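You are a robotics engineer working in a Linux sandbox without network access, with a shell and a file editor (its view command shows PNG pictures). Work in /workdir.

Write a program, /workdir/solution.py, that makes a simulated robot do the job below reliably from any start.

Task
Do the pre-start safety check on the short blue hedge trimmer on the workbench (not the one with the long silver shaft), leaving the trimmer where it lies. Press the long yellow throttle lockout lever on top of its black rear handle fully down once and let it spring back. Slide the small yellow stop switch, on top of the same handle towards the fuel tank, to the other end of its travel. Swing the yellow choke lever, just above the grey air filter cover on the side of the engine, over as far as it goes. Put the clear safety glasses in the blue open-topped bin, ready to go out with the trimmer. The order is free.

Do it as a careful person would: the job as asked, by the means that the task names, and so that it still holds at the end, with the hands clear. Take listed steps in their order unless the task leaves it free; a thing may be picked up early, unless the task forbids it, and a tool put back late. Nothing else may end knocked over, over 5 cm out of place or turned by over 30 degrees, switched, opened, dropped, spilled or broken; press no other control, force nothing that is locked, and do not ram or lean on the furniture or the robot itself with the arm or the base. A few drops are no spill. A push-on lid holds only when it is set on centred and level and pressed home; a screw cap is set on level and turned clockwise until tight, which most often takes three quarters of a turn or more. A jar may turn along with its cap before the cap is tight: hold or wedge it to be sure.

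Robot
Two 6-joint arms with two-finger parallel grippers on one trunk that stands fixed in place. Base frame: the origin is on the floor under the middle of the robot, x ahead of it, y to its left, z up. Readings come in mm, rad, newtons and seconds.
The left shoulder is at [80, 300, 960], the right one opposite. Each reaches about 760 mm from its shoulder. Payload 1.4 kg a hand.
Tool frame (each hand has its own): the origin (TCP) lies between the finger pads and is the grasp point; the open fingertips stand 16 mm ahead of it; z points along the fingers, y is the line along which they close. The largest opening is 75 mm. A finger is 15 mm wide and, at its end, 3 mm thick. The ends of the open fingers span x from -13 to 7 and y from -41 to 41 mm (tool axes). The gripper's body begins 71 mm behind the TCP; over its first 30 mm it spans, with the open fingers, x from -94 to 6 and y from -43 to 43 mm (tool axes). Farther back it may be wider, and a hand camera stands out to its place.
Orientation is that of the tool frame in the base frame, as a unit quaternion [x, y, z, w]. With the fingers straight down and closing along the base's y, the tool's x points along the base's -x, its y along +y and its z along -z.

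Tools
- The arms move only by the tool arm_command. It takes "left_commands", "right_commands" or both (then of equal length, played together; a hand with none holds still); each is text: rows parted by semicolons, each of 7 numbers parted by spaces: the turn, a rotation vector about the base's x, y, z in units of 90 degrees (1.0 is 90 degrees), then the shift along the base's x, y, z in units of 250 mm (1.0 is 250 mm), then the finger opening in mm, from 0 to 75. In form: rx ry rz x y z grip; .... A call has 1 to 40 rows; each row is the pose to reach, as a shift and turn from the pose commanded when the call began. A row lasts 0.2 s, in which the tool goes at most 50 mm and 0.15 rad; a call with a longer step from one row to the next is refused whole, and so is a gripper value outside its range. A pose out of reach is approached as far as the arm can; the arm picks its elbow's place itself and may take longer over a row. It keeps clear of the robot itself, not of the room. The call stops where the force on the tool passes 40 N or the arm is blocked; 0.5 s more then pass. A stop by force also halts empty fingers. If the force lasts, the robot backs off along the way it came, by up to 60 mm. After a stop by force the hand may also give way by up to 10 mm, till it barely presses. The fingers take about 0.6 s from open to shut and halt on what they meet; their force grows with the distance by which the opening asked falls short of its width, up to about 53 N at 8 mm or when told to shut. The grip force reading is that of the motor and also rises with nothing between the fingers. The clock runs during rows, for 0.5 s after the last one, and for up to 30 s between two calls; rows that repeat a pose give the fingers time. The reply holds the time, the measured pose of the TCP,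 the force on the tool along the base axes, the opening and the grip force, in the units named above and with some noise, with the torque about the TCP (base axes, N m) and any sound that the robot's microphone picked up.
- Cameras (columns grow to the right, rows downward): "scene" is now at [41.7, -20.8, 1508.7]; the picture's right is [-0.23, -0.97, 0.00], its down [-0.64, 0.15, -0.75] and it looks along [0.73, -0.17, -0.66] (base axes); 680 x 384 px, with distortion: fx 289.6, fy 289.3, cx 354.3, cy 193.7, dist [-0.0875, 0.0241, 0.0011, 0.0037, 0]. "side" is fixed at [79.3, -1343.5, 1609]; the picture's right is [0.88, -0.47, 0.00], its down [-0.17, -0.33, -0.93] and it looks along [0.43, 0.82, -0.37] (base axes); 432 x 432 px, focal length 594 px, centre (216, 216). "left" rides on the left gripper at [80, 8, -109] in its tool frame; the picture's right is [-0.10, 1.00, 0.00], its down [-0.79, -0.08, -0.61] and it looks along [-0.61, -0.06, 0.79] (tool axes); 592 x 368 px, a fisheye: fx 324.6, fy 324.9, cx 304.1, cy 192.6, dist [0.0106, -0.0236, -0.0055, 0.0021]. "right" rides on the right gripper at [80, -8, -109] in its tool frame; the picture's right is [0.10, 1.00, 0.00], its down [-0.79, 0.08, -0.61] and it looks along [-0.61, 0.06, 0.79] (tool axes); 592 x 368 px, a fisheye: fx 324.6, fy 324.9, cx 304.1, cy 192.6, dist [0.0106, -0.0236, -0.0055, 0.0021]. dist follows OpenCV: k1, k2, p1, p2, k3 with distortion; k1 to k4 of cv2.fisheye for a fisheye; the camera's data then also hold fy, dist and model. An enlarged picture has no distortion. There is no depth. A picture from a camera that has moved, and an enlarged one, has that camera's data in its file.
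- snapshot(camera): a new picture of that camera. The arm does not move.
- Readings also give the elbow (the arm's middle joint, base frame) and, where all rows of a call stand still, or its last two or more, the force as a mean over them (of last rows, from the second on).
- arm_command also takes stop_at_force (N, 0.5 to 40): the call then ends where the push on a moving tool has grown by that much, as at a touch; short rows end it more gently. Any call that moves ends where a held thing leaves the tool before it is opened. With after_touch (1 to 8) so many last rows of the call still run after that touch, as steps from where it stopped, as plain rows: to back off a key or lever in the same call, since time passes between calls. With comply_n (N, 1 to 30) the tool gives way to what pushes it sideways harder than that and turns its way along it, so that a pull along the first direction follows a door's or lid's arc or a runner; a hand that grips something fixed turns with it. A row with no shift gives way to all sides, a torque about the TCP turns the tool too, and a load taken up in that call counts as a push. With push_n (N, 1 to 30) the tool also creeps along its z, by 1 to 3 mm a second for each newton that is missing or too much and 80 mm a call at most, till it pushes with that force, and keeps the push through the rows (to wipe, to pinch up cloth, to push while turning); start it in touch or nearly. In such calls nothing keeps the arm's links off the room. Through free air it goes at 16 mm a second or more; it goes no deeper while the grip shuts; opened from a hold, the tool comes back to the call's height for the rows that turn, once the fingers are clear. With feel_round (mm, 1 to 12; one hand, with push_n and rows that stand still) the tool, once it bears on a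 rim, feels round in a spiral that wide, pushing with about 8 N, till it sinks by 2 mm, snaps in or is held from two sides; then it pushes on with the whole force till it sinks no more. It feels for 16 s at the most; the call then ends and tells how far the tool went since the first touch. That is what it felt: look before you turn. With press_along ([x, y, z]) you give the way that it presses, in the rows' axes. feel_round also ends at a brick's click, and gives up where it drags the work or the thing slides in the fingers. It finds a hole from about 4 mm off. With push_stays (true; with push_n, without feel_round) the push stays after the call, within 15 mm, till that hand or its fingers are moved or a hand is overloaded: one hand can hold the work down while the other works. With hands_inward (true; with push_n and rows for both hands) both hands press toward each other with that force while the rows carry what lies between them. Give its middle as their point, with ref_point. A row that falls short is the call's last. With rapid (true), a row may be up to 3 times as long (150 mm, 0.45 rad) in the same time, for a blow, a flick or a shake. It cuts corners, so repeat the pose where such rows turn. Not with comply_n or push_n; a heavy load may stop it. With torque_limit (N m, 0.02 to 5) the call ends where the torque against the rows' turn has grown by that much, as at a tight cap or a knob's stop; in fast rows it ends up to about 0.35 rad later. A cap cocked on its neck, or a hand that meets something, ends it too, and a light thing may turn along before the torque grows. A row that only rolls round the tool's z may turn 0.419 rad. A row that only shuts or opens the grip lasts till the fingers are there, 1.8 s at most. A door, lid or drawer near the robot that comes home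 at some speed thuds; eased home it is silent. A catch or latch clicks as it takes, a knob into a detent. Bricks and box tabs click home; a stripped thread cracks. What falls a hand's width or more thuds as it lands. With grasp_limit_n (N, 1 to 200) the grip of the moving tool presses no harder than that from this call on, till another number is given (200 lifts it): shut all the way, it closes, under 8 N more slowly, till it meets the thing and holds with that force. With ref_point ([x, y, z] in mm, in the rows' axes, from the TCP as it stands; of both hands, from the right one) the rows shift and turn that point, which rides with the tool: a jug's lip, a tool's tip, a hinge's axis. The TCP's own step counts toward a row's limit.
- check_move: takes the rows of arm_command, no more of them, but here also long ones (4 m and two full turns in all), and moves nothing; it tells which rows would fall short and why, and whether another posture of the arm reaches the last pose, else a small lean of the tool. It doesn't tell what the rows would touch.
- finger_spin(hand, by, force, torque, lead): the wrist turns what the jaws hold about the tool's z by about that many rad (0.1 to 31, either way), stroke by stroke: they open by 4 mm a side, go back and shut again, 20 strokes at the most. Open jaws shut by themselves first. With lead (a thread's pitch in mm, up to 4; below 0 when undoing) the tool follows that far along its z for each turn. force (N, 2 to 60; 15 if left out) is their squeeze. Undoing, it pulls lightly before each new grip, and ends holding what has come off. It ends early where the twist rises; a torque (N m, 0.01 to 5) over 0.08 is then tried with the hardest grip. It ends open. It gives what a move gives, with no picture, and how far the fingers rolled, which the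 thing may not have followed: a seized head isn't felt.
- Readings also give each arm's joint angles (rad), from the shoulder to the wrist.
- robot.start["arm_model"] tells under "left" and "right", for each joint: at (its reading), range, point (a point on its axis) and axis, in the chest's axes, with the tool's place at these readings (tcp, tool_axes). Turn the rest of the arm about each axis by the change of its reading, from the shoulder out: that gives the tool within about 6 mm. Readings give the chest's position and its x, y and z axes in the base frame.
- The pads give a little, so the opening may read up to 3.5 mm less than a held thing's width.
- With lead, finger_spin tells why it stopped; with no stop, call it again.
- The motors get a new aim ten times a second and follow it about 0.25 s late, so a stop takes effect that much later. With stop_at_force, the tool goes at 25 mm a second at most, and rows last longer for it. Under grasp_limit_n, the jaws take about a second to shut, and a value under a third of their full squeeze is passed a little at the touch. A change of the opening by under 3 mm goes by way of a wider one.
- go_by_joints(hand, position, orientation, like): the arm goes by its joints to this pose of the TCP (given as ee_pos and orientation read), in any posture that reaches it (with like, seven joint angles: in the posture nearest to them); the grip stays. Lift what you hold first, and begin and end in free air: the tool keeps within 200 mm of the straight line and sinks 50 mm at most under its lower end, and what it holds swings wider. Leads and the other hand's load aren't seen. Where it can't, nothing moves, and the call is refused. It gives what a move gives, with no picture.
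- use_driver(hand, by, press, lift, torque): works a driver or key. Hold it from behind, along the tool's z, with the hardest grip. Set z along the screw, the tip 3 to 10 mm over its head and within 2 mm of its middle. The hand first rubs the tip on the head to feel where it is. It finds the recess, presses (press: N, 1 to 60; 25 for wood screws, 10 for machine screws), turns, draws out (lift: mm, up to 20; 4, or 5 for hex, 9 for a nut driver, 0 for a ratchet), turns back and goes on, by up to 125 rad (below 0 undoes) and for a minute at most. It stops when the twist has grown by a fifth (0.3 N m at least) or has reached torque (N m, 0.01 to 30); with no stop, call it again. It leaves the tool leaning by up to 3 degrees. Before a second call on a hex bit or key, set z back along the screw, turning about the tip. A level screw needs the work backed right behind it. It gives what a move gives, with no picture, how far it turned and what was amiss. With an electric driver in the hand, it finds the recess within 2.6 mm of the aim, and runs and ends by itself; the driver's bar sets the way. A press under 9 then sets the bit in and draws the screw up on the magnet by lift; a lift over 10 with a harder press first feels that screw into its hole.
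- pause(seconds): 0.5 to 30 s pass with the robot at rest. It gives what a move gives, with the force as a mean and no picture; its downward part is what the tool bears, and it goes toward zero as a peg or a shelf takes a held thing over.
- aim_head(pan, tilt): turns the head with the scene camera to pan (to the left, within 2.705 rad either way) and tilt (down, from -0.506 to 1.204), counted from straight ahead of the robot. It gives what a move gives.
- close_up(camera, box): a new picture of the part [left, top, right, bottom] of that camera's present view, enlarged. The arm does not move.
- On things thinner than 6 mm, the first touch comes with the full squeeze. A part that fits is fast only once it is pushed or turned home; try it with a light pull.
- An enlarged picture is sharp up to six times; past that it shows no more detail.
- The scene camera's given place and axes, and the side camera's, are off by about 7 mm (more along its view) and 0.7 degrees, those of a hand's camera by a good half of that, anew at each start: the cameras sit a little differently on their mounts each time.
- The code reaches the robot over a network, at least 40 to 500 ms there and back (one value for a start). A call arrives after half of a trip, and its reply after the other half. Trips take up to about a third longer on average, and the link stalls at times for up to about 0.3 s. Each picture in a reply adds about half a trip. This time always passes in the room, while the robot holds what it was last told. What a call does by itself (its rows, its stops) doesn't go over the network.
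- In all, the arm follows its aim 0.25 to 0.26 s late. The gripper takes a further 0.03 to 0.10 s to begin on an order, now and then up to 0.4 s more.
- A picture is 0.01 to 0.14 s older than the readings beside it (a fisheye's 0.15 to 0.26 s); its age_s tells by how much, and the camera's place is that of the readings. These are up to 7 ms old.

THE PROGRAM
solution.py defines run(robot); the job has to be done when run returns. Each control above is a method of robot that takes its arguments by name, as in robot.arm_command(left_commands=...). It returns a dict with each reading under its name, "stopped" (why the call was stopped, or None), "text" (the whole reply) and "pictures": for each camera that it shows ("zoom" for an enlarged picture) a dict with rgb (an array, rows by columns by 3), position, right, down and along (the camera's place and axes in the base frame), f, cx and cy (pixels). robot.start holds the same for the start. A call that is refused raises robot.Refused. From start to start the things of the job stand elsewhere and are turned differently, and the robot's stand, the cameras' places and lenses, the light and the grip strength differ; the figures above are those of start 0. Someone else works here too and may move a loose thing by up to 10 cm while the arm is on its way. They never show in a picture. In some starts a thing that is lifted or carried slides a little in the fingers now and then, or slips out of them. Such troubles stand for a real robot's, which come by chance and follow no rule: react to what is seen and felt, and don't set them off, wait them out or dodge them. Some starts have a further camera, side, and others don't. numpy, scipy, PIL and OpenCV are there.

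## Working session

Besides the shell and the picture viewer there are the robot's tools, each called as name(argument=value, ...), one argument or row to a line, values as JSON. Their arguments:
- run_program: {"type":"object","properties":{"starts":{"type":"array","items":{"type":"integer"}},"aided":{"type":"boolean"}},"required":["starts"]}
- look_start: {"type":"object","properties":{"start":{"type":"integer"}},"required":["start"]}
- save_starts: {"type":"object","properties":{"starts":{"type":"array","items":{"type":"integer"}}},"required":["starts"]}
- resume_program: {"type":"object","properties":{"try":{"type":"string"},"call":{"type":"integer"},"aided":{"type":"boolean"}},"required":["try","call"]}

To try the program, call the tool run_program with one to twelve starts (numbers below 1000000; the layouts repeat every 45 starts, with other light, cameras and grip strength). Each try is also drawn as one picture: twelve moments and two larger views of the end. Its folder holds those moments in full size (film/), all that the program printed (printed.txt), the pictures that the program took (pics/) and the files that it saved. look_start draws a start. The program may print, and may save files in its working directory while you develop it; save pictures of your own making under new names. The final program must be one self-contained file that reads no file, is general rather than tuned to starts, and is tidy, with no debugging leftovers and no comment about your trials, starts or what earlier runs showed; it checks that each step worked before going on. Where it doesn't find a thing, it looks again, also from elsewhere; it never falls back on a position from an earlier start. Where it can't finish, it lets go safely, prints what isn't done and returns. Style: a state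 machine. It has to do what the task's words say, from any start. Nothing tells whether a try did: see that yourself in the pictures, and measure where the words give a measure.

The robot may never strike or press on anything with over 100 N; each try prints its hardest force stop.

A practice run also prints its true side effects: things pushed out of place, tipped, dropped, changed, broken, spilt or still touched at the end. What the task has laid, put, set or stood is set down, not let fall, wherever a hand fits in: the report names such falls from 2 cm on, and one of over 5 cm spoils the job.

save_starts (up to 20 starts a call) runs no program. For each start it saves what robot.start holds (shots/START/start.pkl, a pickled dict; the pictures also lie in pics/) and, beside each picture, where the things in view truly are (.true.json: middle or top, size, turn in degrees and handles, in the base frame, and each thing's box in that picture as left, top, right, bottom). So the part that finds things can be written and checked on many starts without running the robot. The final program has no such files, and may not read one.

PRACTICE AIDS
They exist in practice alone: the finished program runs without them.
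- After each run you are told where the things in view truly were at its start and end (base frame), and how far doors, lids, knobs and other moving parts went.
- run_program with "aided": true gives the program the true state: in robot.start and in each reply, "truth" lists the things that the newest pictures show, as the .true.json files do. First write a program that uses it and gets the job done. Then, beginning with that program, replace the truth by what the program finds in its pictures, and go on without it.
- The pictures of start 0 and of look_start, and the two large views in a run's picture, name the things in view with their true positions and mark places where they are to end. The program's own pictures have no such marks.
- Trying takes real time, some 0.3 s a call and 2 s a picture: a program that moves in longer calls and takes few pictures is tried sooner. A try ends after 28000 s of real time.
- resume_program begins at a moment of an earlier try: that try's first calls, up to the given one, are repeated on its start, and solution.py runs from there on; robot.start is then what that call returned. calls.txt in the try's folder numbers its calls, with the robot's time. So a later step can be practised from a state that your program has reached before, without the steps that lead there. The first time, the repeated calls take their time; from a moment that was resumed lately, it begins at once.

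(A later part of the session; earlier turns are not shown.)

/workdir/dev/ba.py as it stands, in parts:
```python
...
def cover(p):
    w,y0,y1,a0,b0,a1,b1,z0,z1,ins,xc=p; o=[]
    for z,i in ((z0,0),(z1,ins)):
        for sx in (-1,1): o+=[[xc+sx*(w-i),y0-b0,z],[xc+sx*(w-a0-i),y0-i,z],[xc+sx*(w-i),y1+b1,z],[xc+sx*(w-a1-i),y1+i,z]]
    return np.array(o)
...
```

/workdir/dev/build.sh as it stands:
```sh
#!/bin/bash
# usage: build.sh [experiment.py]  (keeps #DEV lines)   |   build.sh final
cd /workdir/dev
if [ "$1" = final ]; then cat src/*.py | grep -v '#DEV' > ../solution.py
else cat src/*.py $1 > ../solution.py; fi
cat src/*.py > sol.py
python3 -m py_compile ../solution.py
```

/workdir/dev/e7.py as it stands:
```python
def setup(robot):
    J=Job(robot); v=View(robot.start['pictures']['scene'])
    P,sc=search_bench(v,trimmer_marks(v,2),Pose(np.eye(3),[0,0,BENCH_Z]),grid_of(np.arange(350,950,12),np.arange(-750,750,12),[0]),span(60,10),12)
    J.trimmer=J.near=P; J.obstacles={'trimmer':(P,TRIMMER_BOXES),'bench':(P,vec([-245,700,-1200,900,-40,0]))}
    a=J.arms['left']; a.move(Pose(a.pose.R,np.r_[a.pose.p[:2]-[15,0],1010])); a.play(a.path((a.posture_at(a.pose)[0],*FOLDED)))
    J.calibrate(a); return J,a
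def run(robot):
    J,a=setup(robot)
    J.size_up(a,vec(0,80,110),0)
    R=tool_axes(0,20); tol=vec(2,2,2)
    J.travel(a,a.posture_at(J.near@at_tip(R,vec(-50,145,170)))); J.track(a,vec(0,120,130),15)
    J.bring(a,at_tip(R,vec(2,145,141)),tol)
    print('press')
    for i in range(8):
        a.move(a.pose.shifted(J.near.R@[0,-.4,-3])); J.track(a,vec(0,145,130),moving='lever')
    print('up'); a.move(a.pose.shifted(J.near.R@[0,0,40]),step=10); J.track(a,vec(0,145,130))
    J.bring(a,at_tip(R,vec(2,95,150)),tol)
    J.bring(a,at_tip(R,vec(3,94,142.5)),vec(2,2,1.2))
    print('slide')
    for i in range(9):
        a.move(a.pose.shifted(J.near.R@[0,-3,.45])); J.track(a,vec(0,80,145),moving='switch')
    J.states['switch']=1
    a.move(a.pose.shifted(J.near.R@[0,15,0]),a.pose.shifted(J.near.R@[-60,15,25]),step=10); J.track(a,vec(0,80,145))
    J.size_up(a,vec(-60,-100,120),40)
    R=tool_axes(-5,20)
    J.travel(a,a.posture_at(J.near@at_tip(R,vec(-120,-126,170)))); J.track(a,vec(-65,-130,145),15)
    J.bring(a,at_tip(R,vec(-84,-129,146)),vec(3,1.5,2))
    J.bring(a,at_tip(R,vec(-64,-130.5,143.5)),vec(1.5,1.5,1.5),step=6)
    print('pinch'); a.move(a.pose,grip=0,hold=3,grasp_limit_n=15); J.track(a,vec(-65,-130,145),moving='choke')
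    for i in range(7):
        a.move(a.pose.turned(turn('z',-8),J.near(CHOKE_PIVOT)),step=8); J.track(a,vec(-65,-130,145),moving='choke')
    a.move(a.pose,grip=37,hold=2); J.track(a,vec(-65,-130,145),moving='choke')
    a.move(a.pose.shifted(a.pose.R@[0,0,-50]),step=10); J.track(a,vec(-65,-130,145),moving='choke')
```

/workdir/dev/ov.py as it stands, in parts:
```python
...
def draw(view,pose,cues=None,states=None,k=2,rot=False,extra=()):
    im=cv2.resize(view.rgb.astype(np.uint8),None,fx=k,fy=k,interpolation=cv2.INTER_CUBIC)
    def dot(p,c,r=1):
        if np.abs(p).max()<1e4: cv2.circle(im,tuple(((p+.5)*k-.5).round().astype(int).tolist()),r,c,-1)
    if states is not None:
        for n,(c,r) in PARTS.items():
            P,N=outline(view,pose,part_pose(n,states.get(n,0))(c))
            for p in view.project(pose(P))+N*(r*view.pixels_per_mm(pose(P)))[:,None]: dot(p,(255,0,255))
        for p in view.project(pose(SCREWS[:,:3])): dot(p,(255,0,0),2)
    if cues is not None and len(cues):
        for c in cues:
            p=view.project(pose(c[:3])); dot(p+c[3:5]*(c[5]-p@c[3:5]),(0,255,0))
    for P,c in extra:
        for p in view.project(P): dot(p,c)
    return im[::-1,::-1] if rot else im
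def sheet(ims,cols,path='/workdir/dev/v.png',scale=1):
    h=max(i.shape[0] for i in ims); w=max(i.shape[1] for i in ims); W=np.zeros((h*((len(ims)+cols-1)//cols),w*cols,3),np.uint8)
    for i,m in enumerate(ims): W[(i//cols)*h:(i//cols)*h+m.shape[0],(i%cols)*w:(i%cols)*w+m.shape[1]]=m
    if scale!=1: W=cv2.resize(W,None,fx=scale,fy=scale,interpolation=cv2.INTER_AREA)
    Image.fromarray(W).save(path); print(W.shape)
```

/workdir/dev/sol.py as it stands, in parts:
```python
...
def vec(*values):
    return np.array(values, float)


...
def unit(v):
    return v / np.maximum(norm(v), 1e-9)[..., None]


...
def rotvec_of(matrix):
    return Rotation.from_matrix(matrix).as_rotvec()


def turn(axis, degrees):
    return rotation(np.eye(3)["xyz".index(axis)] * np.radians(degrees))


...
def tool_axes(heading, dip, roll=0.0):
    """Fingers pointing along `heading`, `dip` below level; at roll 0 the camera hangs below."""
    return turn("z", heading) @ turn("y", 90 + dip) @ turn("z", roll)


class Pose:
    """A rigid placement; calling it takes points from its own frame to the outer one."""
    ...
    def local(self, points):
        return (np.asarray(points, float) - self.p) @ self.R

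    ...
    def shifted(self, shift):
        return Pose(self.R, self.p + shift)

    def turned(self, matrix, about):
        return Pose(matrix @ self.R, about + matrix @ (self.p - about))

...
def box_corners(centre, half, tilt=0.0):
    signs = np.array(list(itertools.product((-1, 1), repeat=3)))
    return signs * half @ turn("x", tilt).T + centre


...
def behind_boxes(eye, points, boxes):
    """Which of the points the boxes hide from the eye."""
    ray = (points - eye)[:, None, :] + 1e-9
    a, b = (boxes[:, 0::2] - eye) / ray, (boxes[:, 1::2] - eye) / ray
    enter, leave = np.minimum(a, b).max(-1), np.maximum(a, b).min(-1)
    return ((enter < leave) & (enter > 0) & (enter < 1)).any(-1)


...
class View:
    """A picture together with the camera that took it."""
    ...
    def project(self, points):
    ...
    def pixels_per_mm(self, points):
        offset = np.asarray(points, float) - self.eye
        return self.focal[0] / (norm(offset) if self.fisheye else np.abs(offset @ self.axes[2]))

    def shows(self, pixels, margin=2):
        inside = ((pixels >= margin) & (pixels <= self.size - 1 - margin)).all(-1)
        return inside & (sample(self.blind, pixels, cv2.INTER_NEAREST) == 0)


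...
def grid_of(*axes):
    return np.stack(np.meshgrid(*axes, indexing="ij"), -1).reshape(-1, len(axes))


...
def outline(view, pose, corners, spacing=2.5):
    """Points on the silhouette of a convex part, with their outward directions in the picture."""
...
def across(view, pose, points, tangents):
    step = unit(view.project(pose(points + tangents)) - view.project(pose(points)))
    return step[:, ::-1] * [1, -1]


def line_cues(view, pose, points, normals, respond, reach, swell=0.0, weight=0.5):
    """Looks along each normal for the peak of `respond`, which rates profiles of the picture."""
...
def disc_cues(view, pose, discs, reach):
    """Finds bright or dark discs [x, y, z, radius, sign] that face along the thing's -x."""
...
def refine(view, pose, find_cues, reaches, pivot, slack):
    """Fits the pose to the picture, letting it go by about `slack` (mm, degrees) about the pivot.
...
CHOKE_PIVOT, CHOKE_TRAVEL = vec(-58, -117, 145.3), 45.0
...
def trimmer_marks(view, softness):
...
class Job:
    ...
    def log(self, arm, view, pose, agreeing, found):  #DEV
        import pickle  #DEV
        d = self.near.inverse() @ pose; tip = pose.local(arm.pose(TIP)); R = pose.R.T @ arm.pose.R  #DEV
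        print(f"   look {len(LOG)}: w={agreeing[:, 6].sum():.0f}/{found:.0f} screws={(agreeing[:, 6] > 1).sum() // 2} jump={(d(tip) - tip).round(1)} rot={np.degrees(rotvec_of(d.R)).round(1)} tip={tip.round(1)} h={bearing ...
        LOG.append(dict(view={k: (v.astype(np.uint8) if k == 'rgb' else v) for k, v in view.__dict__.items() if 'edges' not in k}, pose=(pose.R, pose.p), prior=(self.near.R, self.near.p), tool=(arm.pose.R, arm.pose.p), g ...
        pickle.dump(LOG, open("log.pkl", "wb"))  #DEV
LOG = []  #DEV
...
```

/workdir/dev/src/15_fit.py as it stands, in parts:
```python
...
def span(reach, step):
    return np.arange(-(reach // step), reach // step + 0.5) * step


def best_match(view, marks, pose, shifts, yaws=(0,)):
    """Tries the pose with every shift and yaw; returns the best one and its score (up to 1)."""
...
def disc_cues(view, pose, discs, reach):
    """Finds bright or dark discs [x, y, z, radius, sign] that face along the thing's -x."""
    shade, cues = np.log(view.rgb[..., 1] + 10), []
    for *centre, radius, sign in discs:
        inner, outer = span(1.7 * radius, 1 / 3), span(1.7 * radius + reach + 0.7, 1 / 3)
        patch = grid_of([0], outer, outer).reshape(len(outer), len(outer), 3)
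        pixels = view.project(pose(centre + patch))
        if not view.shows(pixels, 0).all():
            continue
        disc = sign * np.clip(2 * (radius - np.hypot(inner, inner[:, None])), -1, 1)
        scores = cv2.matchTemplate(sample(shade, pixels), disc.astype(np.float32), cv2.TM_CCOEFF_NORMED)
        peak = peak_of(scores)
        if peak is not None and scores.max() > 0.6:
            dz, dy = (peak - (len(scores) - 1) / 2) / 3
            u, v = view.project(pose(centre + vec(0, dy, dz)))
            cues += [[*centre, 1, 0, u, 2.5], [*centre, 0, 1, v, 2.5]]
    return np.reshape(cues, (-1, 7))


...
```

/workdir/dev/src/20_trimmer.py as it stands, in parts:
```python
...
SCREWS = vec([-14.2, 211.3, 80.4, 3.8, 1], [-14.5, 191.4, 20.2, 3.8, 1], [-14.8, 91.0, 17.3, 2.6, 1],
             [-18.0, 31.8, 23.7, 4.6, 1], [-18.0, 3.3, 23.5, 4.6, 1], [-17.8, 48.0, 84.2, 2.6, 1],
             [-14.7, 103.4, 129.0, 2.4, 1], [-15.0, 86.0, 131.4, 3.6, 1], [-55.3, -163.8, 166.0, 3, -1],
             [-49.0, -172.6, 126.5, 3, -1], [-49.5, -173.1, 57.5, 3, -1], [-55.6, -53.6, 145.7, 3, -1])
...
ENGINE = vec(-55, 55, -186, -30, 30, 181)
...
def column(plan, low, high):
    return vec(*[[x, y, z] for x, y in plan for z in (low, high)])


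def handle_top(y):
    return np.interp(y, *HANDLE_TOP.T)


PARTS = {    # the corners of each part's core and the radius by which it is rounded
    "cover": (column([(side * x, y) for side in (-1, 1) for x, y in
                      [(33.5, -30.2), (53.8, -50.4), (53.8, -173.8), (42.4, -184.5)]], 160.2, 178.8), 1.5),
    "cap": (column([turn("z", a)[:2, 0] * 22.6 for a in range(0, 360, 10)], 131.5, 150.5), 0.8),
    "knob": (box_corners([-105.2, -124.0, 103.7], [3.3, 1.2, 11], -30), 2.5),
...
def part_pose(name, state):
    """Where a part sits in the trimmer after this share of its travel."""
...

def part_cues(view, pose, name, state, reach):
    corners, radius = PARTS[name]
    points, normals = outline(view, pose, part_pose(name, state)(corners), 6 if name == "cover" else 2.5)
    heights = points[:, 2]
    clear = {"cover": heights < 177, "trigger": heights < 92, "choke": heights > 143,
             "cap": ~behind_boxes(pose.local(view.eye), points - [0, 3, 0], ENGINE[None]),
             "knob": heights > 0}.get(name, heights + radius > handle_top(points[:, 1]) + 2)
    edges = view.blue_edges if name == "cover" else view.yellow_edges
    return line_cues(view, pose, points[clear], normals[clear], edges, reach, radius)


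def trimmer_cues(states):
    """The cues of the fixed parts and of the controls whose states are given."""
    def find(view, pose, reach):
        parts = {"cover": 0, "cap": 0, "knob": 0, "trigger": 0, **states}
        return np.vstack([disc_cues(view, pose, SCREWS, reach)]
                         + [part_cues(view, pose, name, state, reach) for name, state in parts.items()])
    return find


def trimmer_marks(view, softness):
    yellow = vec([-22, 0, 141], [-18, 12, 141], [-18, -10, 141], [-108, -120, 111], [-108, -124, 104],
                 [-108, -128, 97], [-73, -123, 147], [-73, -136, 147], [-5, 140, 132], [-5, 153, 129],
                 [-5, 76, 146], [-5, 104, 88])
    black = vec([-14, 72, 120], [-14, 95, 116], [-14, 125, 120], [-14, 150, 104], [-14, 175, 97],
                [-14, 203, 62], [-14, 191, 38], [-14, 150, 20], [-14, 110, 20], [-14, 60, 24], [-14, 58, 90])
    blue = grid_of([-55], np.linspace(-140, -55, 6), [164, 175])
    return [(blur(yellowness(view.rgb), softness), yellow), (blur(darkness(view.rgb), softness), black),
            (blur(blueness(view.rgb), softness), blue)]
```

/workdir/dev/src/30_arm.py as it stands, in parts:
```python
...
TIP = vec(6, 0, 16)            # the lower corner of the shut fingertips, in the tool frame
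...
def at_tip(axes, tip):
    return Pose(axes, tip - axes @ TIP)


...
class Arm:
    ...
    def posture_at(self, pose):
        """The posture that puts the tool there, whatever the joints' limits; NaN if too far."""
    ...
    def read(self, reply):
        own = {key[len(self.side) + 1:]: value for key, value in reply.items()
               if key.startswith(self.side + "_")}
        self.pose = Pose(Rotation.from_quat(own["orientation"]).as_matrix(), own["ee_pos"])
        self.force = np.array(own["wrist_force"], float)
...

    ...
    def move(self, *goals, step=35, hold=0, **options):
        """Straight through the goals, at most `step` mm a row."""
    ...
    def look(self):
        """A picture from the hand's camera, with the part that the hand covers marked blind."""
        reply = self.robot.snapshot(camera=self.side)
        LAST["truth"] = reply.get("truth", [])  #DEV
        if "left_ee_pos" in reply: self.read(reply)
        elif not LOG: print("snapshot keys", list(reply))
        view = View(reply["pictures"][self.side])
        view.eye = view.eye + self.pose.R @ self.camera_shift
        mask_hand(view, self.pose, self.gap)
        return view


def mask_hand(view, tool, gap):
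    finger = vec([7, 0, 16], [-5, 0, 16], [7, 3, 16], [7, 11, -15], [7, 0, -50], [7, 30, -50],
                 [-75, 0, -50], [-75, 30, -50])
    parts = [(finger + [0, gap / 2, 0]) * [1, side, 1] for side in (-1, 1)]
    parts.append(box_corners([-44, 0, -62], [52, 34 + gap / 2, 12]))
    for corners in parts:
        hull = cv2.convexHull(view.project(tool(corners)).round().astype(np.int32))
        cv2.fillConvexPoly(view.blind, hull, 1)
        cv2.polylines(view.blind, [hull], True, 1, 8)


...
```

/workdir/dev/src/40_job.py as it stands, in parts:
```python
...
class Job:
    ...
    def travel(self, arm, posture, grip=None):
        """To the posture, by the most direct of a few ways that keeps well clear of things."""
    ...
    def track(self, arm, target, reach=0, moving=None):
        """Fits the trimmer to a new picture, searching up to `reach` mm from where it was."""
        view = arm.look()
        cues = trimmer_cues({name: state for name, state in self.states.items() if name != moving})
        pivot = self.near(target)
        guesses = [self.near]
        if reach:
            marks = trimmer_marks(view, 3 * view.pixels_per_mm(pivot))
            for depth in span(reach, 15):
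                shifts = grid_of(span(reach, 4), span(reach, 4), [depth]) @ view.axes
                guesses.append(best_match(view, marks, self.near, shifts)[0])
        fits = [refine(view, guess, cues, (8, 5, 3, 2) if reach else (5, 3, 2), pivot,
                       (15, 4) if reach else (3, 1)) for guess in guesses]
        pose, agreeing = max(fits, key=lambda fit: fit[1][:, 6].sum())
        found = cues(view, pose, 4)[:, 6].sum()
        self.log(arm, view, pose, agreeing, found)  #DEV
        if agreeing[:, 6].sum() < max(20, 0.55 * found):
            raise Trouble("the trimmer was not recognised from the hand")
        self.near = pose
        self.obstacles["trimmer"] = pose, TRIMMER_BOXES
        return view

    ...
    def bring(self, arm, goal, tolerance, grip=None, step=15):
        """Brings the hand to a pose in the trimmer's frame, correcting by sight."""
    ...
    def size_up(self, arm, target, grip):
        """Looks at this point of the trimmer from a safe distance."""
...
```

```bash
cd /workdir/dev && head -24 ../runs/013_start2/printed.txt | cut -c1-200; cat > lg.py <<'E'
from ov import *
import pickle,sys
def load(run):
    L=pickle.load(open(f'/workdir/runs/{run}/log.pkl','rb'))
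    for d in L:
        v=View.__new__(View); v.__dict__.update(d['view']); v.rgb=v.rgb.astype(np.float32); d['v']=v; d['P']=Pose(*d['pose']); d['T']=Pose(*d['tool'])
    return L
if __name__=='__main__':
    L=load(sys.argv[1]); ims=[]; k=3
    for i in map(int,sys.argv[2:]):
        d=L[i]; v=d['v']; im=draw(v,d['P'],None,d['states'],k=k,rot=True,extra=[(d['T']((TIP+[0,d['gap']/2,0])*[[1,1,1],[1,-1,1]]),(0,255,255))])
        ims.append(im[420:900,450:1250])
    sheet(ims,2)
E
python3 lg.py 013_start2 3 11 22 28
```

```text
shift left [-2.8  3.5  4.2]
snapshot keys ['stopped', 'text', 'taken', 'truth', 'pictures']
   look 0: w=100/108 screws=8 jump=[15.   7.8 -2.3] rot=[ 0.9  0.1 -3.3] tip=[-180.4   94.3  203.2] h=-4 dip=39 gap=0.0 F=[-5. -0. -5.] {'lockout': -0.0, 'stop': -0.0, 'choke': 0.0}
   look 1: w=51/60 screws=2 jump=[-0.   8.5  0.3] rot=[ 0.4 -0.7  0.2] tip=[-51.8 131.7 173.6] h=-0 dip=21 gap=0.0 F=[-8. -2. -3.] {'lockout': -0.0, 'stop': -0.0, 'choke': 0.0}
   look 2: w=48/58 screws=3 jump=[-0.3  1.   0.9] rot=[0.4 0.3 0.3] tip=[  2.4 143.  139.4] h=-1 dip=20 gap=0.0 F=[5. 0. 2.] {'lockout': -0.0, 'stop': -0.0, 'choke': 0.0}
   look 3: w=48/58 screws=3 jump=[0.1 0.4 0.1] rot=[0.1 0.  0. ] tip=[  2.4 145.3 139.5] h=-0 dip=20 gap=0.0 F=[-8. -0. -3.] {'lockout': -0.0, 'stop': -0.0, 'choke': 0.0}
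press
   look 4: w=38/48 screws=3 jump=[-0.3  0.2 -0.1] rot=[0.  0.1 0.2] tip=[  2.8 145.  139.6] h=-0 dip=20 gap=0.0 F=[-3.  1. -0.] {'lockout': -0.0, 'stop': -0.0, 'choke': 0.0}
   look 5: w=39/50 screws=3 jump=[-0.6 -0.1 -0. ] rot=[-0.  -0.   0.1] tip=[  4.3 145.  140.1] h=-0 dip=19 gap=0.0 F=[ 0. -1.  2.] {'lockout': -0.0, 'stop': -0.0, 'choke': 0.0}
   look 6: w=39/43 screws=3 jump=[ 0.  -0.4 -0.2] rot=[-0.1 -0.2  0. ] tip=[  3.7 145.6 134.6] h=-0 dip=20 gap=0.0 F=[-7. -1. -0.] {'lockout': -0.0, 'stop': -0.0, 'choke': 0.0}
   look 7: w=40/44 screws=3 jump=[-0.2 -0.2  0.2] rot=[ 0.1 -0.   0. ] tip=[  4.9 144.8 134.2] h=-0 dip=19 gap=0.0 F=[ 5. -0.  4.] {'lockout': -0.0, 'stop': -0.0, 'choke': 0.0}
   look 8: w=39/42 screws=3 jump=[-0.1 -0.1 -0.3] rot=[0.  0.  0.1] tip=[  6.  145.4 133.5] h=-0 dip=19 gap=0.0 F=[-1. -0.  1.] {'lockout': -0.0, 'stop': -0.0, 'choke': 0.0}
   look 9: w=38/42 screws=3 jump=[ 0.6 -0.3 -0.1] rot=[ 0.   0.  -0.2] tip=[  6.2 145.5 133.4] h=-0 dip=18 gap=0.0 F=[2. 1. 3.] {'lockout': -0.0, 'stop': -0.0, 'choke': 0.0}
   look 10: w=38/42 screws=3 jump=[ 0.  -0.1 -0. ] rot=[-0.  0.  0.] tip=[  7.7 145.7 132.9] h=-0 dip=18 gap=0.0 F=[ 2. -1.  2.] {'lockout': -0.0, 'stop': -0.0, 'choke': 0.0}
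   look 11: w=40/42 screws=3 jump=[-0.2 -0.4 -0. ] rot=[ 0.  -0.1  0. ] tip=[  8.7 145.8 132.3] h=-0 dip=17 gap=0.0 F=[-1. -0.  3.] {'lockout': -0.0, 'stop': -0.0, 'choke': 0.0}
up
   look 12: w=56/60 screws=3 jump=[-0.5 -0.3  0.2] rot=[-0.2  0.1 -0.1] tip=[  4.1 145.5 155.2] h=-0 dip=20 gap=0.0 F=[-6.  1. -3.] {'lockout': -0.0, 'stop': -0.0, 'choke': 0.0}
   look 13: w=49/49 screws=3 jump=[ 1.8 -1.4  1.6] rot=[-0.1 -0.2 -0.3] tip=[  0.5  96.1 146.3] h=0 dip=20 gap=0.0 F=[ 6. -0.  1.] {'lockout': -0.0, 'stop': -0.0, 'choke': 0.0}
   look 14: w=46/52 screws=2 jump=[0.3 0.4 0.3] rot=[-0.2 -0.7 -0.1] tip=[  1.5  94.2 149.9] h=0 dip=21 gap=0.0 F=[-1.  1. -2.] {'lockout': -0.0, 'stop': -0.0, 'choke': 0.0}
   look 15: w=41/42 screws=2 jump=[ 0.1  0.  -0.5] rot=[ 0.3  0.6 -0. ] tip=[  3.1  92.8 143.6] h=-0 dip=19 gap=0.0 F=[0. 1. 2.] {'lockout': -0.0, 'stop': -0.0, 'choke': 0.0}
slide
   look 16: w=39/38 screws=2 jump=[ 0.1 -0.4  0.1] rot=[ 0.   0.3 -0.1] tip=[  3.   92.  143.7] h=-0 dip=19 gap=0.0 F=[6. 0. 2.] {'lockout': -0.0, 'stop': -0.0, 'choke': 0.0}
   look 17: w=40/44 screws=2 jump=[ 0.4 -0.3 -0.1] rot=[-0.   0.2 -0. ] tip=[  2.4  89.1 144. ] h=-0 dip=19 gap=0.0 F=[2. 1. 1.] {'lockout': -0.0, 'stop': -0.0, 'choke': 0.0}
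   look 18: w=41/42 screws=2 jump=[ 0.  -0.   0.2] rot=[-0.   0.1 -0.1] tip=[  2.5  87.7 143.9] h=0 dip=19 gap=0.0 F=[ 0.  1. -0.] {'lockout': -0.0, 'stop': 0.1, 'choke': -0.0}
(960, 1600, 3)
```

View /workdir/dev/v.png

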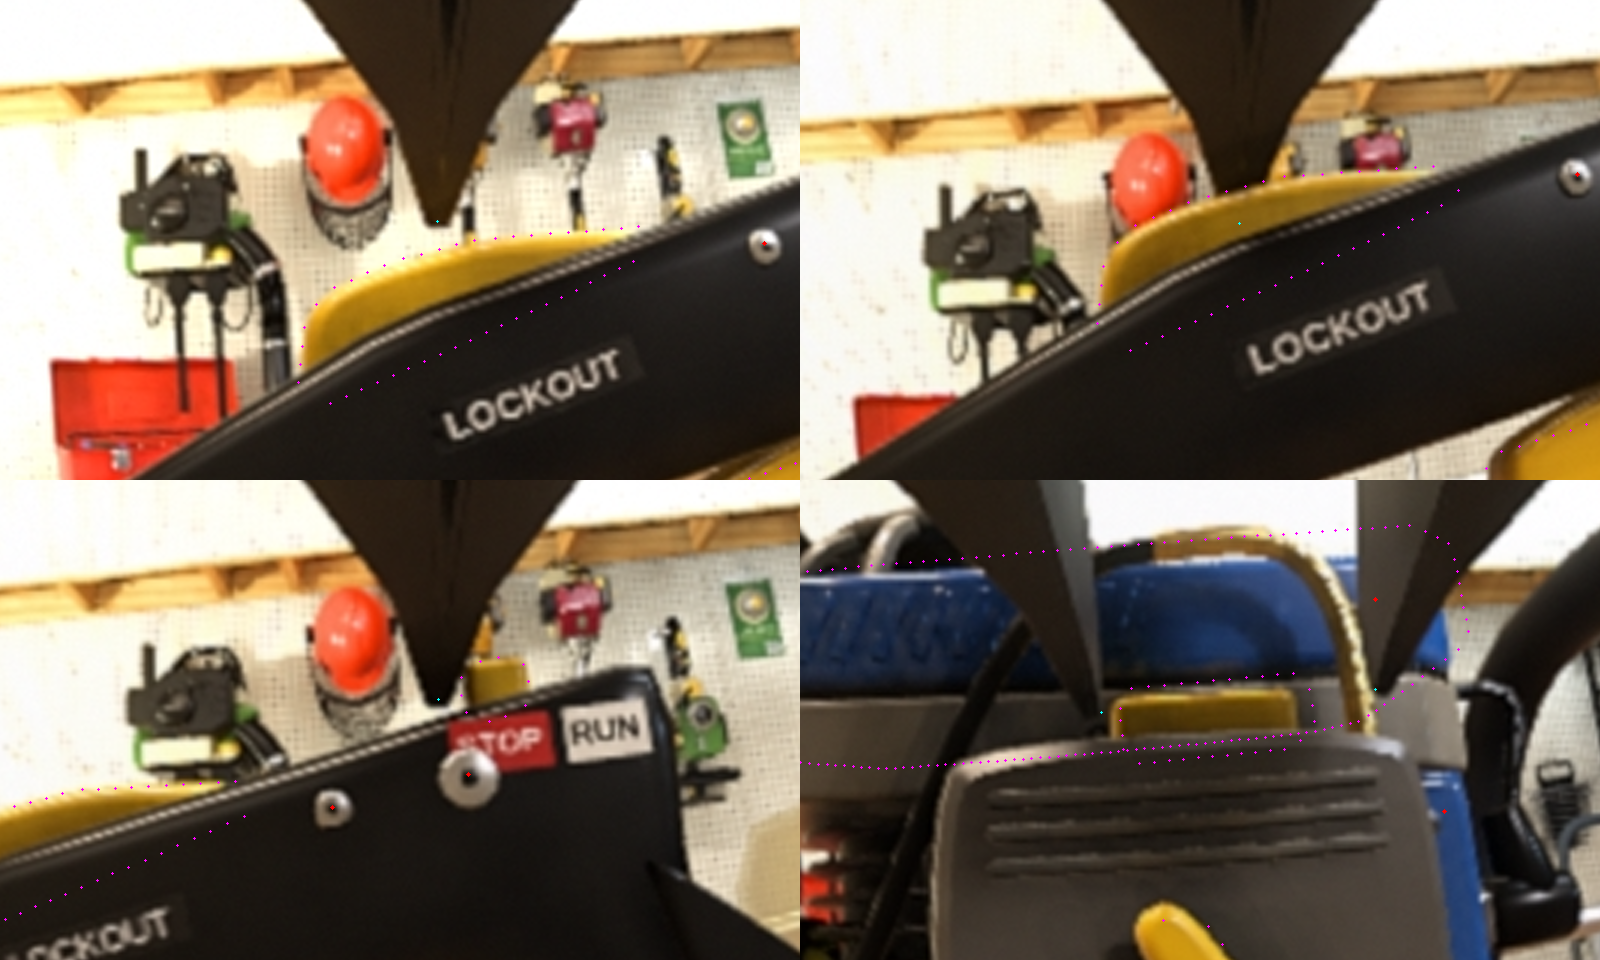

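```bash
cd /workdir/dev && python3 - <<'E'
p='src/20_trimmer.py'; s=open(p).read()
a=s.index('    "cover": (column('); b=s.index('    "cap": (column')
s=s[:a]+s[b:]
s=s.replace('''PARTS = {''','''COVER = column([(side * x, y) for side in (-1, 1) for x, y in
                [(33.5, -30.2), (53.8, -50.4), (53.8, -173.8), (42.4, -184.5)]], 160.2, 178.8)
PARTS = {''')
a=s.index('def part_cues'); b=s.index('def trimmer_marks')
s=s[:a]+'''def part_cues(view, pose, name, state, reach):
    corners, radius = PARTS[name]
    points, normals = outline(view, pose, part_pose(name, state)(corners))
    heights = points[:, 2]
    clear = {"trigger": heights < 92, "choke": heights > 145, "knob": heights > 0,
             "cap": ~behind_boxes(pose.local(view.eye), points - [0, 3, 0], ENGINE[None])
             }.get(name, heights + radius > handle_top(points[:, 1]) + 2)
    return line_cues(view, pose, points[clear], normals[clear], view.yellow_edges, reach, radius)


def cover_cues(view, pose, reach):
    """The two ends and the near lower edge of the engine's blue cover."""
    points, normals = outline(view, pose, COVER, 3)
    ends = (points[:, 2] > 161) & (points[:, 2] < 177)
    lower = grid_of([-53.8], np.arange(-170, -52, 6), [160.2])
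    points = np.vstack([points[ends], lower])
    normals = np.vstack([normals[ends], across(view, pose, lower, vec(0, 1, 0))])
    return line_cues(view, pose, points, normals, view.blue_edges, reach, 1.5)


def trimmer_cues(states):
    """The cues of the fixed parts and of the controls whose states are given."""
    def find(view, pose, reach):
        parts = {"cap": 0, "knob": 0, "trigger": 0, **states}
        return np.vstack([disc_cues(view, pose, SCREWS, reach), cover_cues(view, pose, reach)]
                         + [part_cues(view, pose, name, state, reach) for name, state in parts.items()])
    return find


'''+s[b:]
open(p,'w').write(s)
p='ov.py'; s=open(p).read()
s=s.replace("p=view.project(pose(c[:3])); dot(p+c[3:5]*(c[5]-p@c[3:5]),(0,255,0))","p=view.project(pose(c[:3])); q=p+c[3:5]*(c[5]-p@c[3:5]); cv2.line(im,tuple(((p+.5)*k-.5).round().astype(int).tolist()),tuple(((q+.5)*k-.5).round().astype(int).tolist()),(0,255,0),1); dot(p,(0,255,0))")
open(p,'w').write(s)
E
./build.sh; cat > t5.py <<'E'
from lg import *
L=load('013_start2'); ims=[]; P=L[26]['P']
for i in (27,28):
    d=L[i]; v=d['v']; f=trimmer_cues(dict(choke=0,lever=0,switch=0))
    P,c=refine(v,P,f,(8,5,3,2),P([-65,-130,145]),(8,3)); al=f(v,P,4)
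    print(c[:,6].sum(),al[:,6].sum(),P.local(d['T'](TIP)).round(1),np.degrees(rotvec_of(L[26]['P'].R.T@P.R)).round(1))
    ims.append(draw(v,P,al,None,k=2,rot=True)[300:])
sheet(ims,1)
E
python3 t5.py
```

```text
65.5 71.5 [-118.7 -126.9  176.5] [ 0.9  0.8 -0.2]
22.0 36.5 [ -79.3 -133.5  143.7] [-0.2  1.3 -3.3]
(872, 1184, 3)
```

View /workdir/dev/v.png

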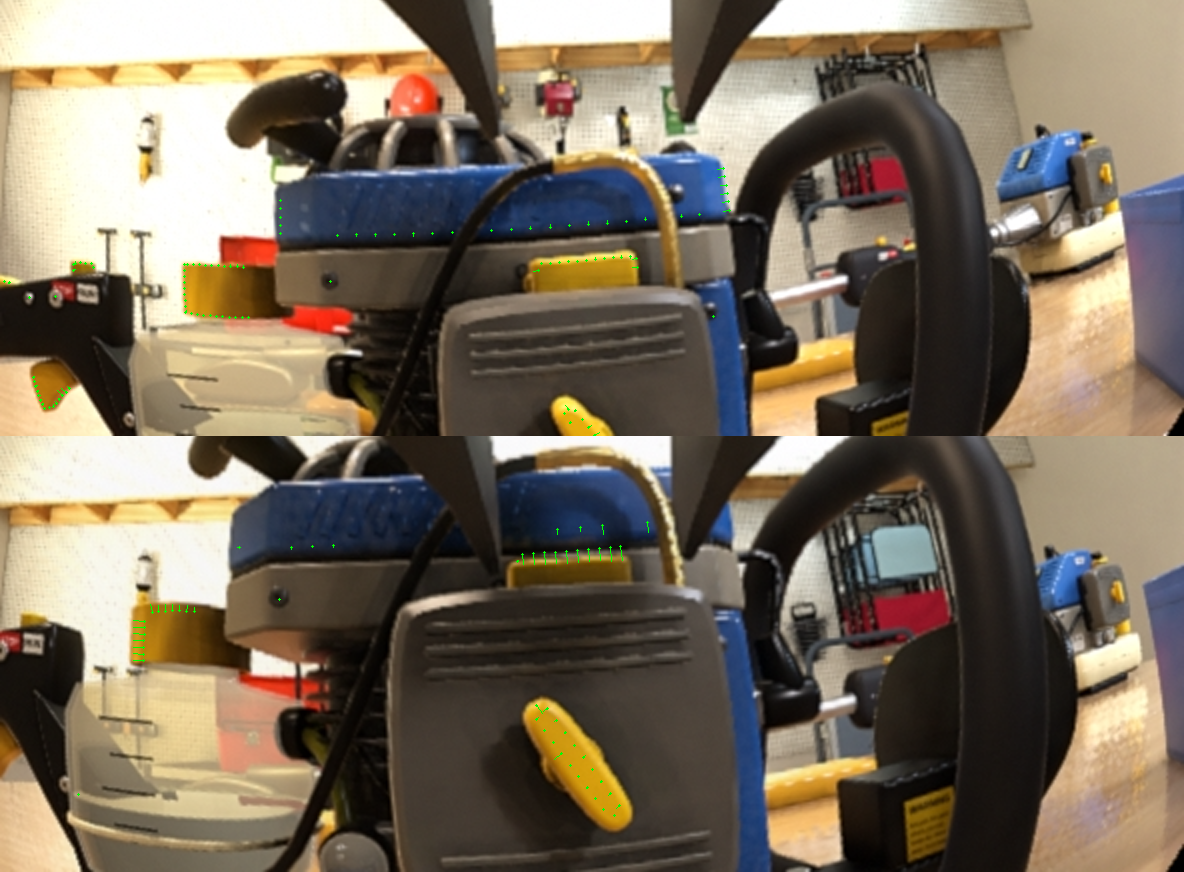

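```bash
cd /workdir/dev && python3 - <<'E'
p='src/15_fit.py'; s=open(p).read()
s=s.replace('''        if not view.shows(pixels, 0).all():
''','''        if not view.shows(pixels, 0).all() or unit(centre - pose.local(view.eye))[0] < 0.6:
''').replace('scores.max() > 0.6:\n            dz','scores.max() > 0.68:\n            dz')
open(p,'w').write(s)
p='src/40_job.py'; s=open(p).read()
a=s.index('        guesses = [self.near]'); b=s.index('        pose, agreeing = max')
s=s[:a]+'''        fits = [refine(view, self.near, cues, reaches, pivot, slack)
                for reaches, slack in (((3, 2, 2), (2, 0.7)), ((7, 4, 2, 2), (4, 1.5)))]
        if reach:
            marks = trimmer_marks(view, 3 * view.pixels_per_mm(pivot))
            for depth in span(reach, 15):
                shifts = grid_of(span(reach, 4), span(reach, 4), [depth]) @ view.axes
                guess = best_match(view, marks, self.near, shifts)[0]
                fits.append(refine(view, guess, cues, (8, 5, 3, 2), pivot, (15, 4 if reach > 20 else 1.5)))
'''+s[b:]
open(p,'w').write(s)
s=open('e7.py').read()
s=s[:s.index('def run(robot)')]+'''def run(robot):
    J,a=setup(robot)
    J.size_up(a,vec(0,80,110),62)
    R=tool_axes(0,0,71); tol=vec(2,2,2); up=vec(0,.326,.946); c=vec(3,151,133.3)-21.5*up
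    G=lambda p:Pose(R,p-R@[0,0,16])
    J.travel(a,a.posture_at(J.near@G(c+[-70,0,0]))); J.track(a,vec(0,120,130),15)
    J.bring(a,G(c+[-30,0,0]),tol)
    J.bring(a,G(c),tol,step=8)
    print('press')
    for n in (6,10,16,25):
        a.move(a.pose,grip=0,hold=3,grasp_limit_n=n); print(n,a.reply['left_gripper_force']); J.track(a,vec(0,145,130),moving='lever')
    print('up'); a.move(a.pose,grip=62,hold=2); J.track(a,vec(0,145,130))
    a.move(J.near@G(c+[-70,0,0]),step=15)
    R=tool_axes(0,8,-15)
    J.travel(a,a.posture_at(J.near@at_tip(R,vec(-60,72,160))),42); J.track(a,vec(0,80,130),15)
    J.bring(a,at_tip(R,vec(3,72,152)),tol)
    J.bring(a,at_tip(R,vec(3,71.5,139.5)),vec(2,2,1.2))
    print('slide')
    for n in (6,10,16,25):
        a.move(a.pose,grip=0,hold=3,grasp_limit_n=n); print(n,a.reply['left_gripper_force']); J.track(a,vec(0,80,145),moving='switch')
    J.states['switch']=1
    a.move(a.pose,grip=36,hold=2); a.move(J.near@at_tip(R,vec(-60,72,165)),step=10); J.track(a,vec(0,80,145),moving='switch')
    J.size_up(a,vec(-60,-100,120),40)
    R=tool_axes(-5,20)
    J.travel(a,a.posture_at(J.near@at_tip(R,vec(-120,-126,170)))); J.track(a,vec(-65,-130,145),15)
    J.bring(a,at_tip(R,vec(-84,-129,146)),vec(3,1.5,2))
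    J.bring(a,at_tip(R,vec(-64,-130.5,143.5)),vec(1.5,1.5,1.5),step=6)
    print('pinch'); a.move(a.pose,grip=0,hold=3,grasp_limit_n=25); J.track(a,vec(-65,-130,145),moving='choke')
    for i in range(7):
        a.move(a.pose.turned(turn('z',-8),J.near(CHOKE_PIVOT)),step=8); J.track(a,vec(-65,-130,145),moving='choke')
    a.move(a.pose,grip=37,hold=2); J.track(a,vec(-65,-130,145),moving='choke')
    a.move(a.pose.shifted(a.pose.R@[0,0,-50]),step=10); J.track(a,vec(-65,-130,145),moving='choke')
'''
open('e7.py','w').write(s)
E
./build.sh e7.py; sed -i 's/(8,5,3,2),P(\[-65,-130,145\]),(8,3)/(7,4,2,2),P([-65,-130,145]),(4,1.5)/' t5.py; python3 t5.py
```

```text
64.5 67.5 [-121.6 -127.   177.2] [ 0.6 -0.2  0.4]
39.0 45.5 [ -88.1 -133.1  144.7] [ 0.7 -0.   0.4]
(872, 1184, 3)
```

run_program(
  starts=[2],
  aided=true,
)

```text
start 2: the program crashed; ended at 28 s after 18 calls; force stops 0; side effects: trimmer lockout was not taken as far as it goes; trimmer choke was not taken as far as it goes; picture: runs/014_start2/film.png
truly, at the start (base frame, mm): short hedge trimmer throttle lockout lever middle [690.0, 310.0, 1046.0], turned to -0.0 degrees (shut 0.0, open 9.0); short hedge trimmer stop switch middle [690.0, 251.0, 1065.0], slid to -0.0 (shut 0.0, open 11.0); short hedge trimmer choke lever middle [628.0, 39.0, 1065.0], turned to 0.0 degrees (shut 0.0, open 45.0); safety glasses middle [541.0, -123.0, 941.0], turned 93.0 degrees; parts bin middle [599.0, -405.0, 982.0], turned -40.0 degrees; safety glasses left temple middle [510.0, -130.0, 947.0], turned to -0.0 degrees (shut 0.0, open 88.0); safety glasses right temple middle [517.0, -120.0, 947.0], turned to -0.0 degrees (shut 0.0, open 88.0); short hedge trimmer throttle trigger middle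 [690.0, 272.0, 1012.0], turned to -0.0 degrees (shut 0.0, open 22.0); short hedge trimmer primer bulb middle [632.0, 98.0, 995.0], slid to -0.0 (shut 0.0, open 6.0); short hedge trimmer filter cover knob middle [586.0, 45.0, 1023.0], turned to 0.0 degrees (shut 0.0, open 90.0); short hedge trimmer air filter cover middle [601.0, 45.0, 1024.0], turned to 0.0 degrees (shut 0.0, open 100.0); short hedge trimmer fuel cap middle [690.0, 170.0, 1062.0], turned -90.0 degrees; short hedge trimmer starter handle middle [645.0, 135.0, 1123.0], slid to -0.0 (shut 0.0, open 450.0); short hedge trimmer spark plug boot middle [655.0, -30.0, 1036.0], turned to -0.0 degrees (shut 0.0, open 38.0); short hedge trimmer middle [692.0, 126.0, 1024.0], turned -90.0 degrees
truly, at the end (base frame, mm): short hedge trimmer throttle lockout lever middle [690.0, 310.0, 1046.0], turned to -0.0 degrees (shut 0.0, open 9.0); short hedge trimmer stop switch middle [690.0, 251.0, 1065.0], slid to -0.0 (shut 0.0, open 11.0); short hedge trimmer choke lever middle [628.0, 39.0, 1065.0], turned to 0.0 degrees (shut 0.0, open 45.0); safety glasses middle [541.0, -123.0, 941.0], turned 93.0 degrees; parts bin middle [599.0, -405.0, 982.0], turned -40.0 degrees; short hedge trimmer throttle trigger middle [690.0, 272.0, 1012.0], turned to -0.0 degrees (shut 0.0, open 22.0); short hedge trimmer fuel cap middle [690.0, 170.0, 1062.0], turned -90.0 degrees; short hedge trimmer starter handle middle [645.0, 135.0, 1123.0], slid to -0.0 (shut 0.0, open 450.0); safety glasses left temple middle [510.0, -130.0, 947.0], turned to -0.0 degrees (shut 0.0, open 88.0); short hedge trimmer primer bulb middle [632.0, 98.0, 995.0], slid to -0.0 (shut 0.0, open 6.0); safety glasses right temple middle [517.0, -120.0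, 947.0], turned to -0.0 degrees (shut 0.0, open 88.0); short hedge trimmer middle [692.0, 126.0, 1024.0], turned -90.0 degrees; short hedge trimmer air filter cover middle [601.0, 45.0, 1024.0], turned to 0.0 degrees (shut 0.0, open 100.0); short hedge trimmer filter cover knob middle [586.0, 45.0, 1023.0], turned to 0.0 degrees (shut 0.0, open 90.0); short hedge trimmer spark plug boot middle [655.0, -30.0, 1036.0], turned to -0.0 degrees (shut 0.0, open 38.0)
truly, parts that move: short hedge trimmer throttle lockout lever turns from 0 (shut) to 9 (open) degrees: -0 at the start, -0 to -0 on the way, -0 at the end; short hedge trimmer stop switch slides from 0 (shut) to 11 (open) mm: -0 at the start, -0 to -0 on the way, -0 at the end; short hedge trimmer choke lever turns from 0 (shut) to 45 (open) degrees: 0 at the start, 0 to 0 on the way, 0 at the end; safety glasses left temple turns from 0 (shut) to 88 (open) degrees: -0 at the start, -0 to -0 on the way, -0 at the end; safety glasses right temple turns from 0 (shut) to 88 (open) degrees: -0 at the start, -0 to -0 on the way, -0 at the end; short hedge trimmer throttle trigger turns from 0 (shut) to 22 (open) degrees: -0 at the start, -0 to -0 on the way, -0 at the end; short hedge trimmer primer bulb slides from 0 (shut) to 6 (open) mm: -0 at the start, -0 to -0 on the way, -0 at the end; short hedge trimmer filter cover knob turns from 0 (shut) to 90 (open) degrees: 0 at the start, 0 to 0 on the way, 0 at the end
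shift left [-2.4  3.6  3.9]
snapshot keys ['stopped', 'text', 'taken', 'truth', 'pictures']
   look 0: w=96/112 screws=8 jump=[14.   8.2 -3.1] rot=[ 0.9 -0.1 -3.2] tip=[-178.9   92.9  202.2] h=-4 dip=39 gap=62.0 F=[-5.  1. -5.] {'lockout': -0.0, 'stop': -0.0, 'choke': 0.0}
   look 1: w=37/45 screws=3 jump=[0.5 5.8 4.9] rot=[1.9 0.6 1.2] tip=[-65.8 142.  111. ] h=-1 dip=-1 gap=62.0 F=[ 4. -2.  1.] {'lockout': -0.0, 'stop': -0.0, 'choke': 0.0}
   look 2: w=30/29 screws=4 jump=[ 0.1  0.5 -0.4] rot=[-0.3 -0.2  0.6] tip=[-26.2 149.7 108.9] h=-0 dip=1 gap=62.0 F=[-3.  1.  0.] {'lockout': -0.0, 'stop': -0.0, 'choke': 0.0}
   look 3: w=31/28 screws=4 jump=[-0.3 -0.1 -0. ] rot=[ 0.  -0.1  0.2] tip=[-26.  149.6 109.9] h=-1 dip=1 gap=62.0 F=[ 1. -1. -0.] {'lockout': -0.0, 'stop': -0.0, 'choke': 0.0}
   look 4: w=10/10 screws=1 jump=[ 1.3  0.5 -0.4] rot=[ 0.1 -0.1 -0.1] tip=[  1.9 149.3 110.1] h=-0 dip=0 gap=62.0 F=[-5.  0.  0.] {'lockout': -0.0, 'stop': -0.0, 'choke': 0.0}
Traceback (most recent call last):
  File "solution.py", line 725, in run
    J.bring(a,G(c),tol,step=8)
    ~~~~~~~^^^^^^^^^^^^^^^^^^^
  File "solution.py", line 685, in bring
    view = self.track(arm, goal(TIP))
  File "solution.py", line 670, in track
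    raise Trouble("the trimmer was not recognised from the hand")
<run_path>.Trouble: the trimmer was not recognised from the hand
```

```bash
cd /workdir/dev && cat > full.py <<'E'
from lg import *
L=load(sys.argv[1]); ims=[]
for i in map(int,sys.argv[2:]):
    d=L[i]; v=d['v']; im=draw(v,d['P'],trimmer_cues(d['states'])(v,d['P'],3),None,k=2,rot=True); b=cv2.resize(v.blind,None,fx=2,fy=2)[::-1,::-1]
    im=im.copy(); im[cv2.morphologyEx(b,cv2.MORPH_GRADIENT,np.ones((2,2)))>0]=(0,255,255); ims.append(im)
sheet(ims,2,scale=.7)
E
python3 full.py 014_start2 3 4
```

```text
(515, 1658, 3)
```

View /workdir/dev/v.png

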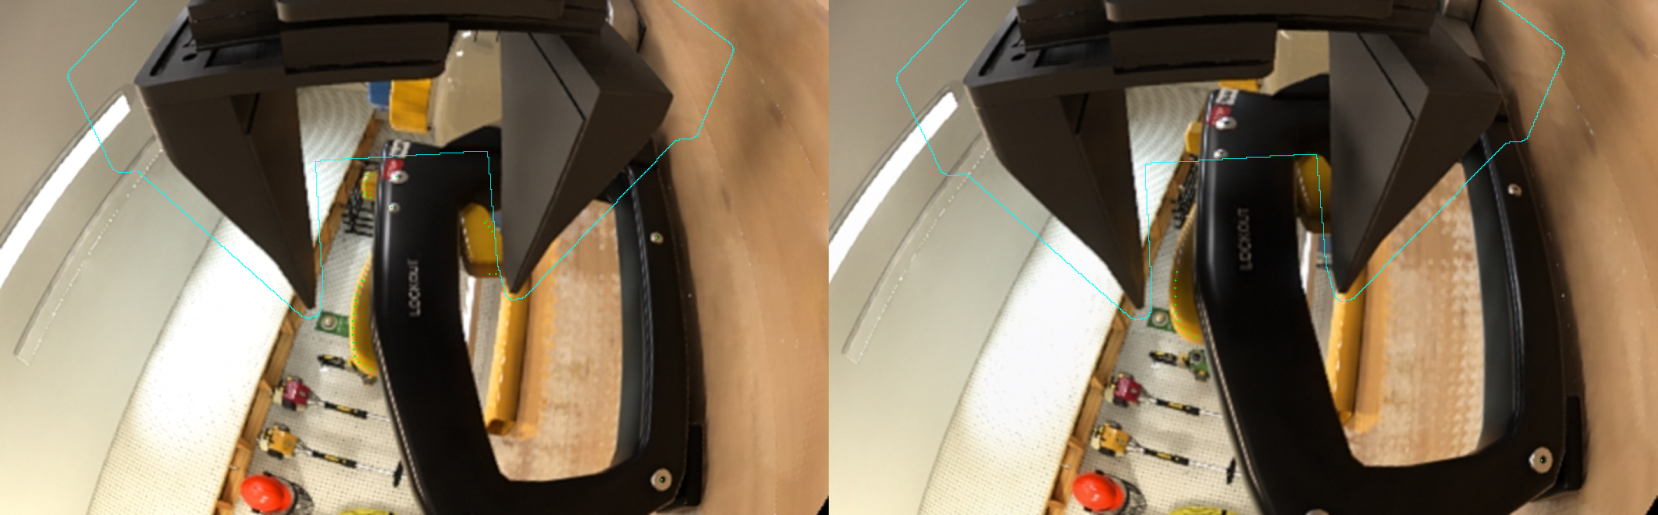

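```bash
cd /workdir/dev && python3 - <<'E'
p='src/30_arm.py'; s=open(p).read()
s=s.replace("box_corners([-44, 0, -62], [52, 34 + gap / 2, 12])","box_corners([-44, 0, -80], [50, 24 + gap / 2, 10])")
s=s.replace('''        if "left_ee_pos" in reply: self.read(reply)
        elif not LOG: print("snapshot keys", list(reply))
''','')
open(p,'w').write(s)
p='src/15_fit.py'; s=open(p).read()
s=s.replace("pose.local(view.eye))[0] < 0.6","pose.local(view.eye))[0] < 0.55")
open(p,'w').write(s)
s=open('e7.py').read()
s=s.replace("    J,a=setup(robot)\n","""    J,a=setup(robot); tr=J.track
    def soft(*x,**k):
        try: return tr(*x,**k)
        except Trouble: print('   LOST')
    J.track=soft
""")
open('e7.py','w').write(s)
E
./build.sh e7.py
```

```text
(no output)
```

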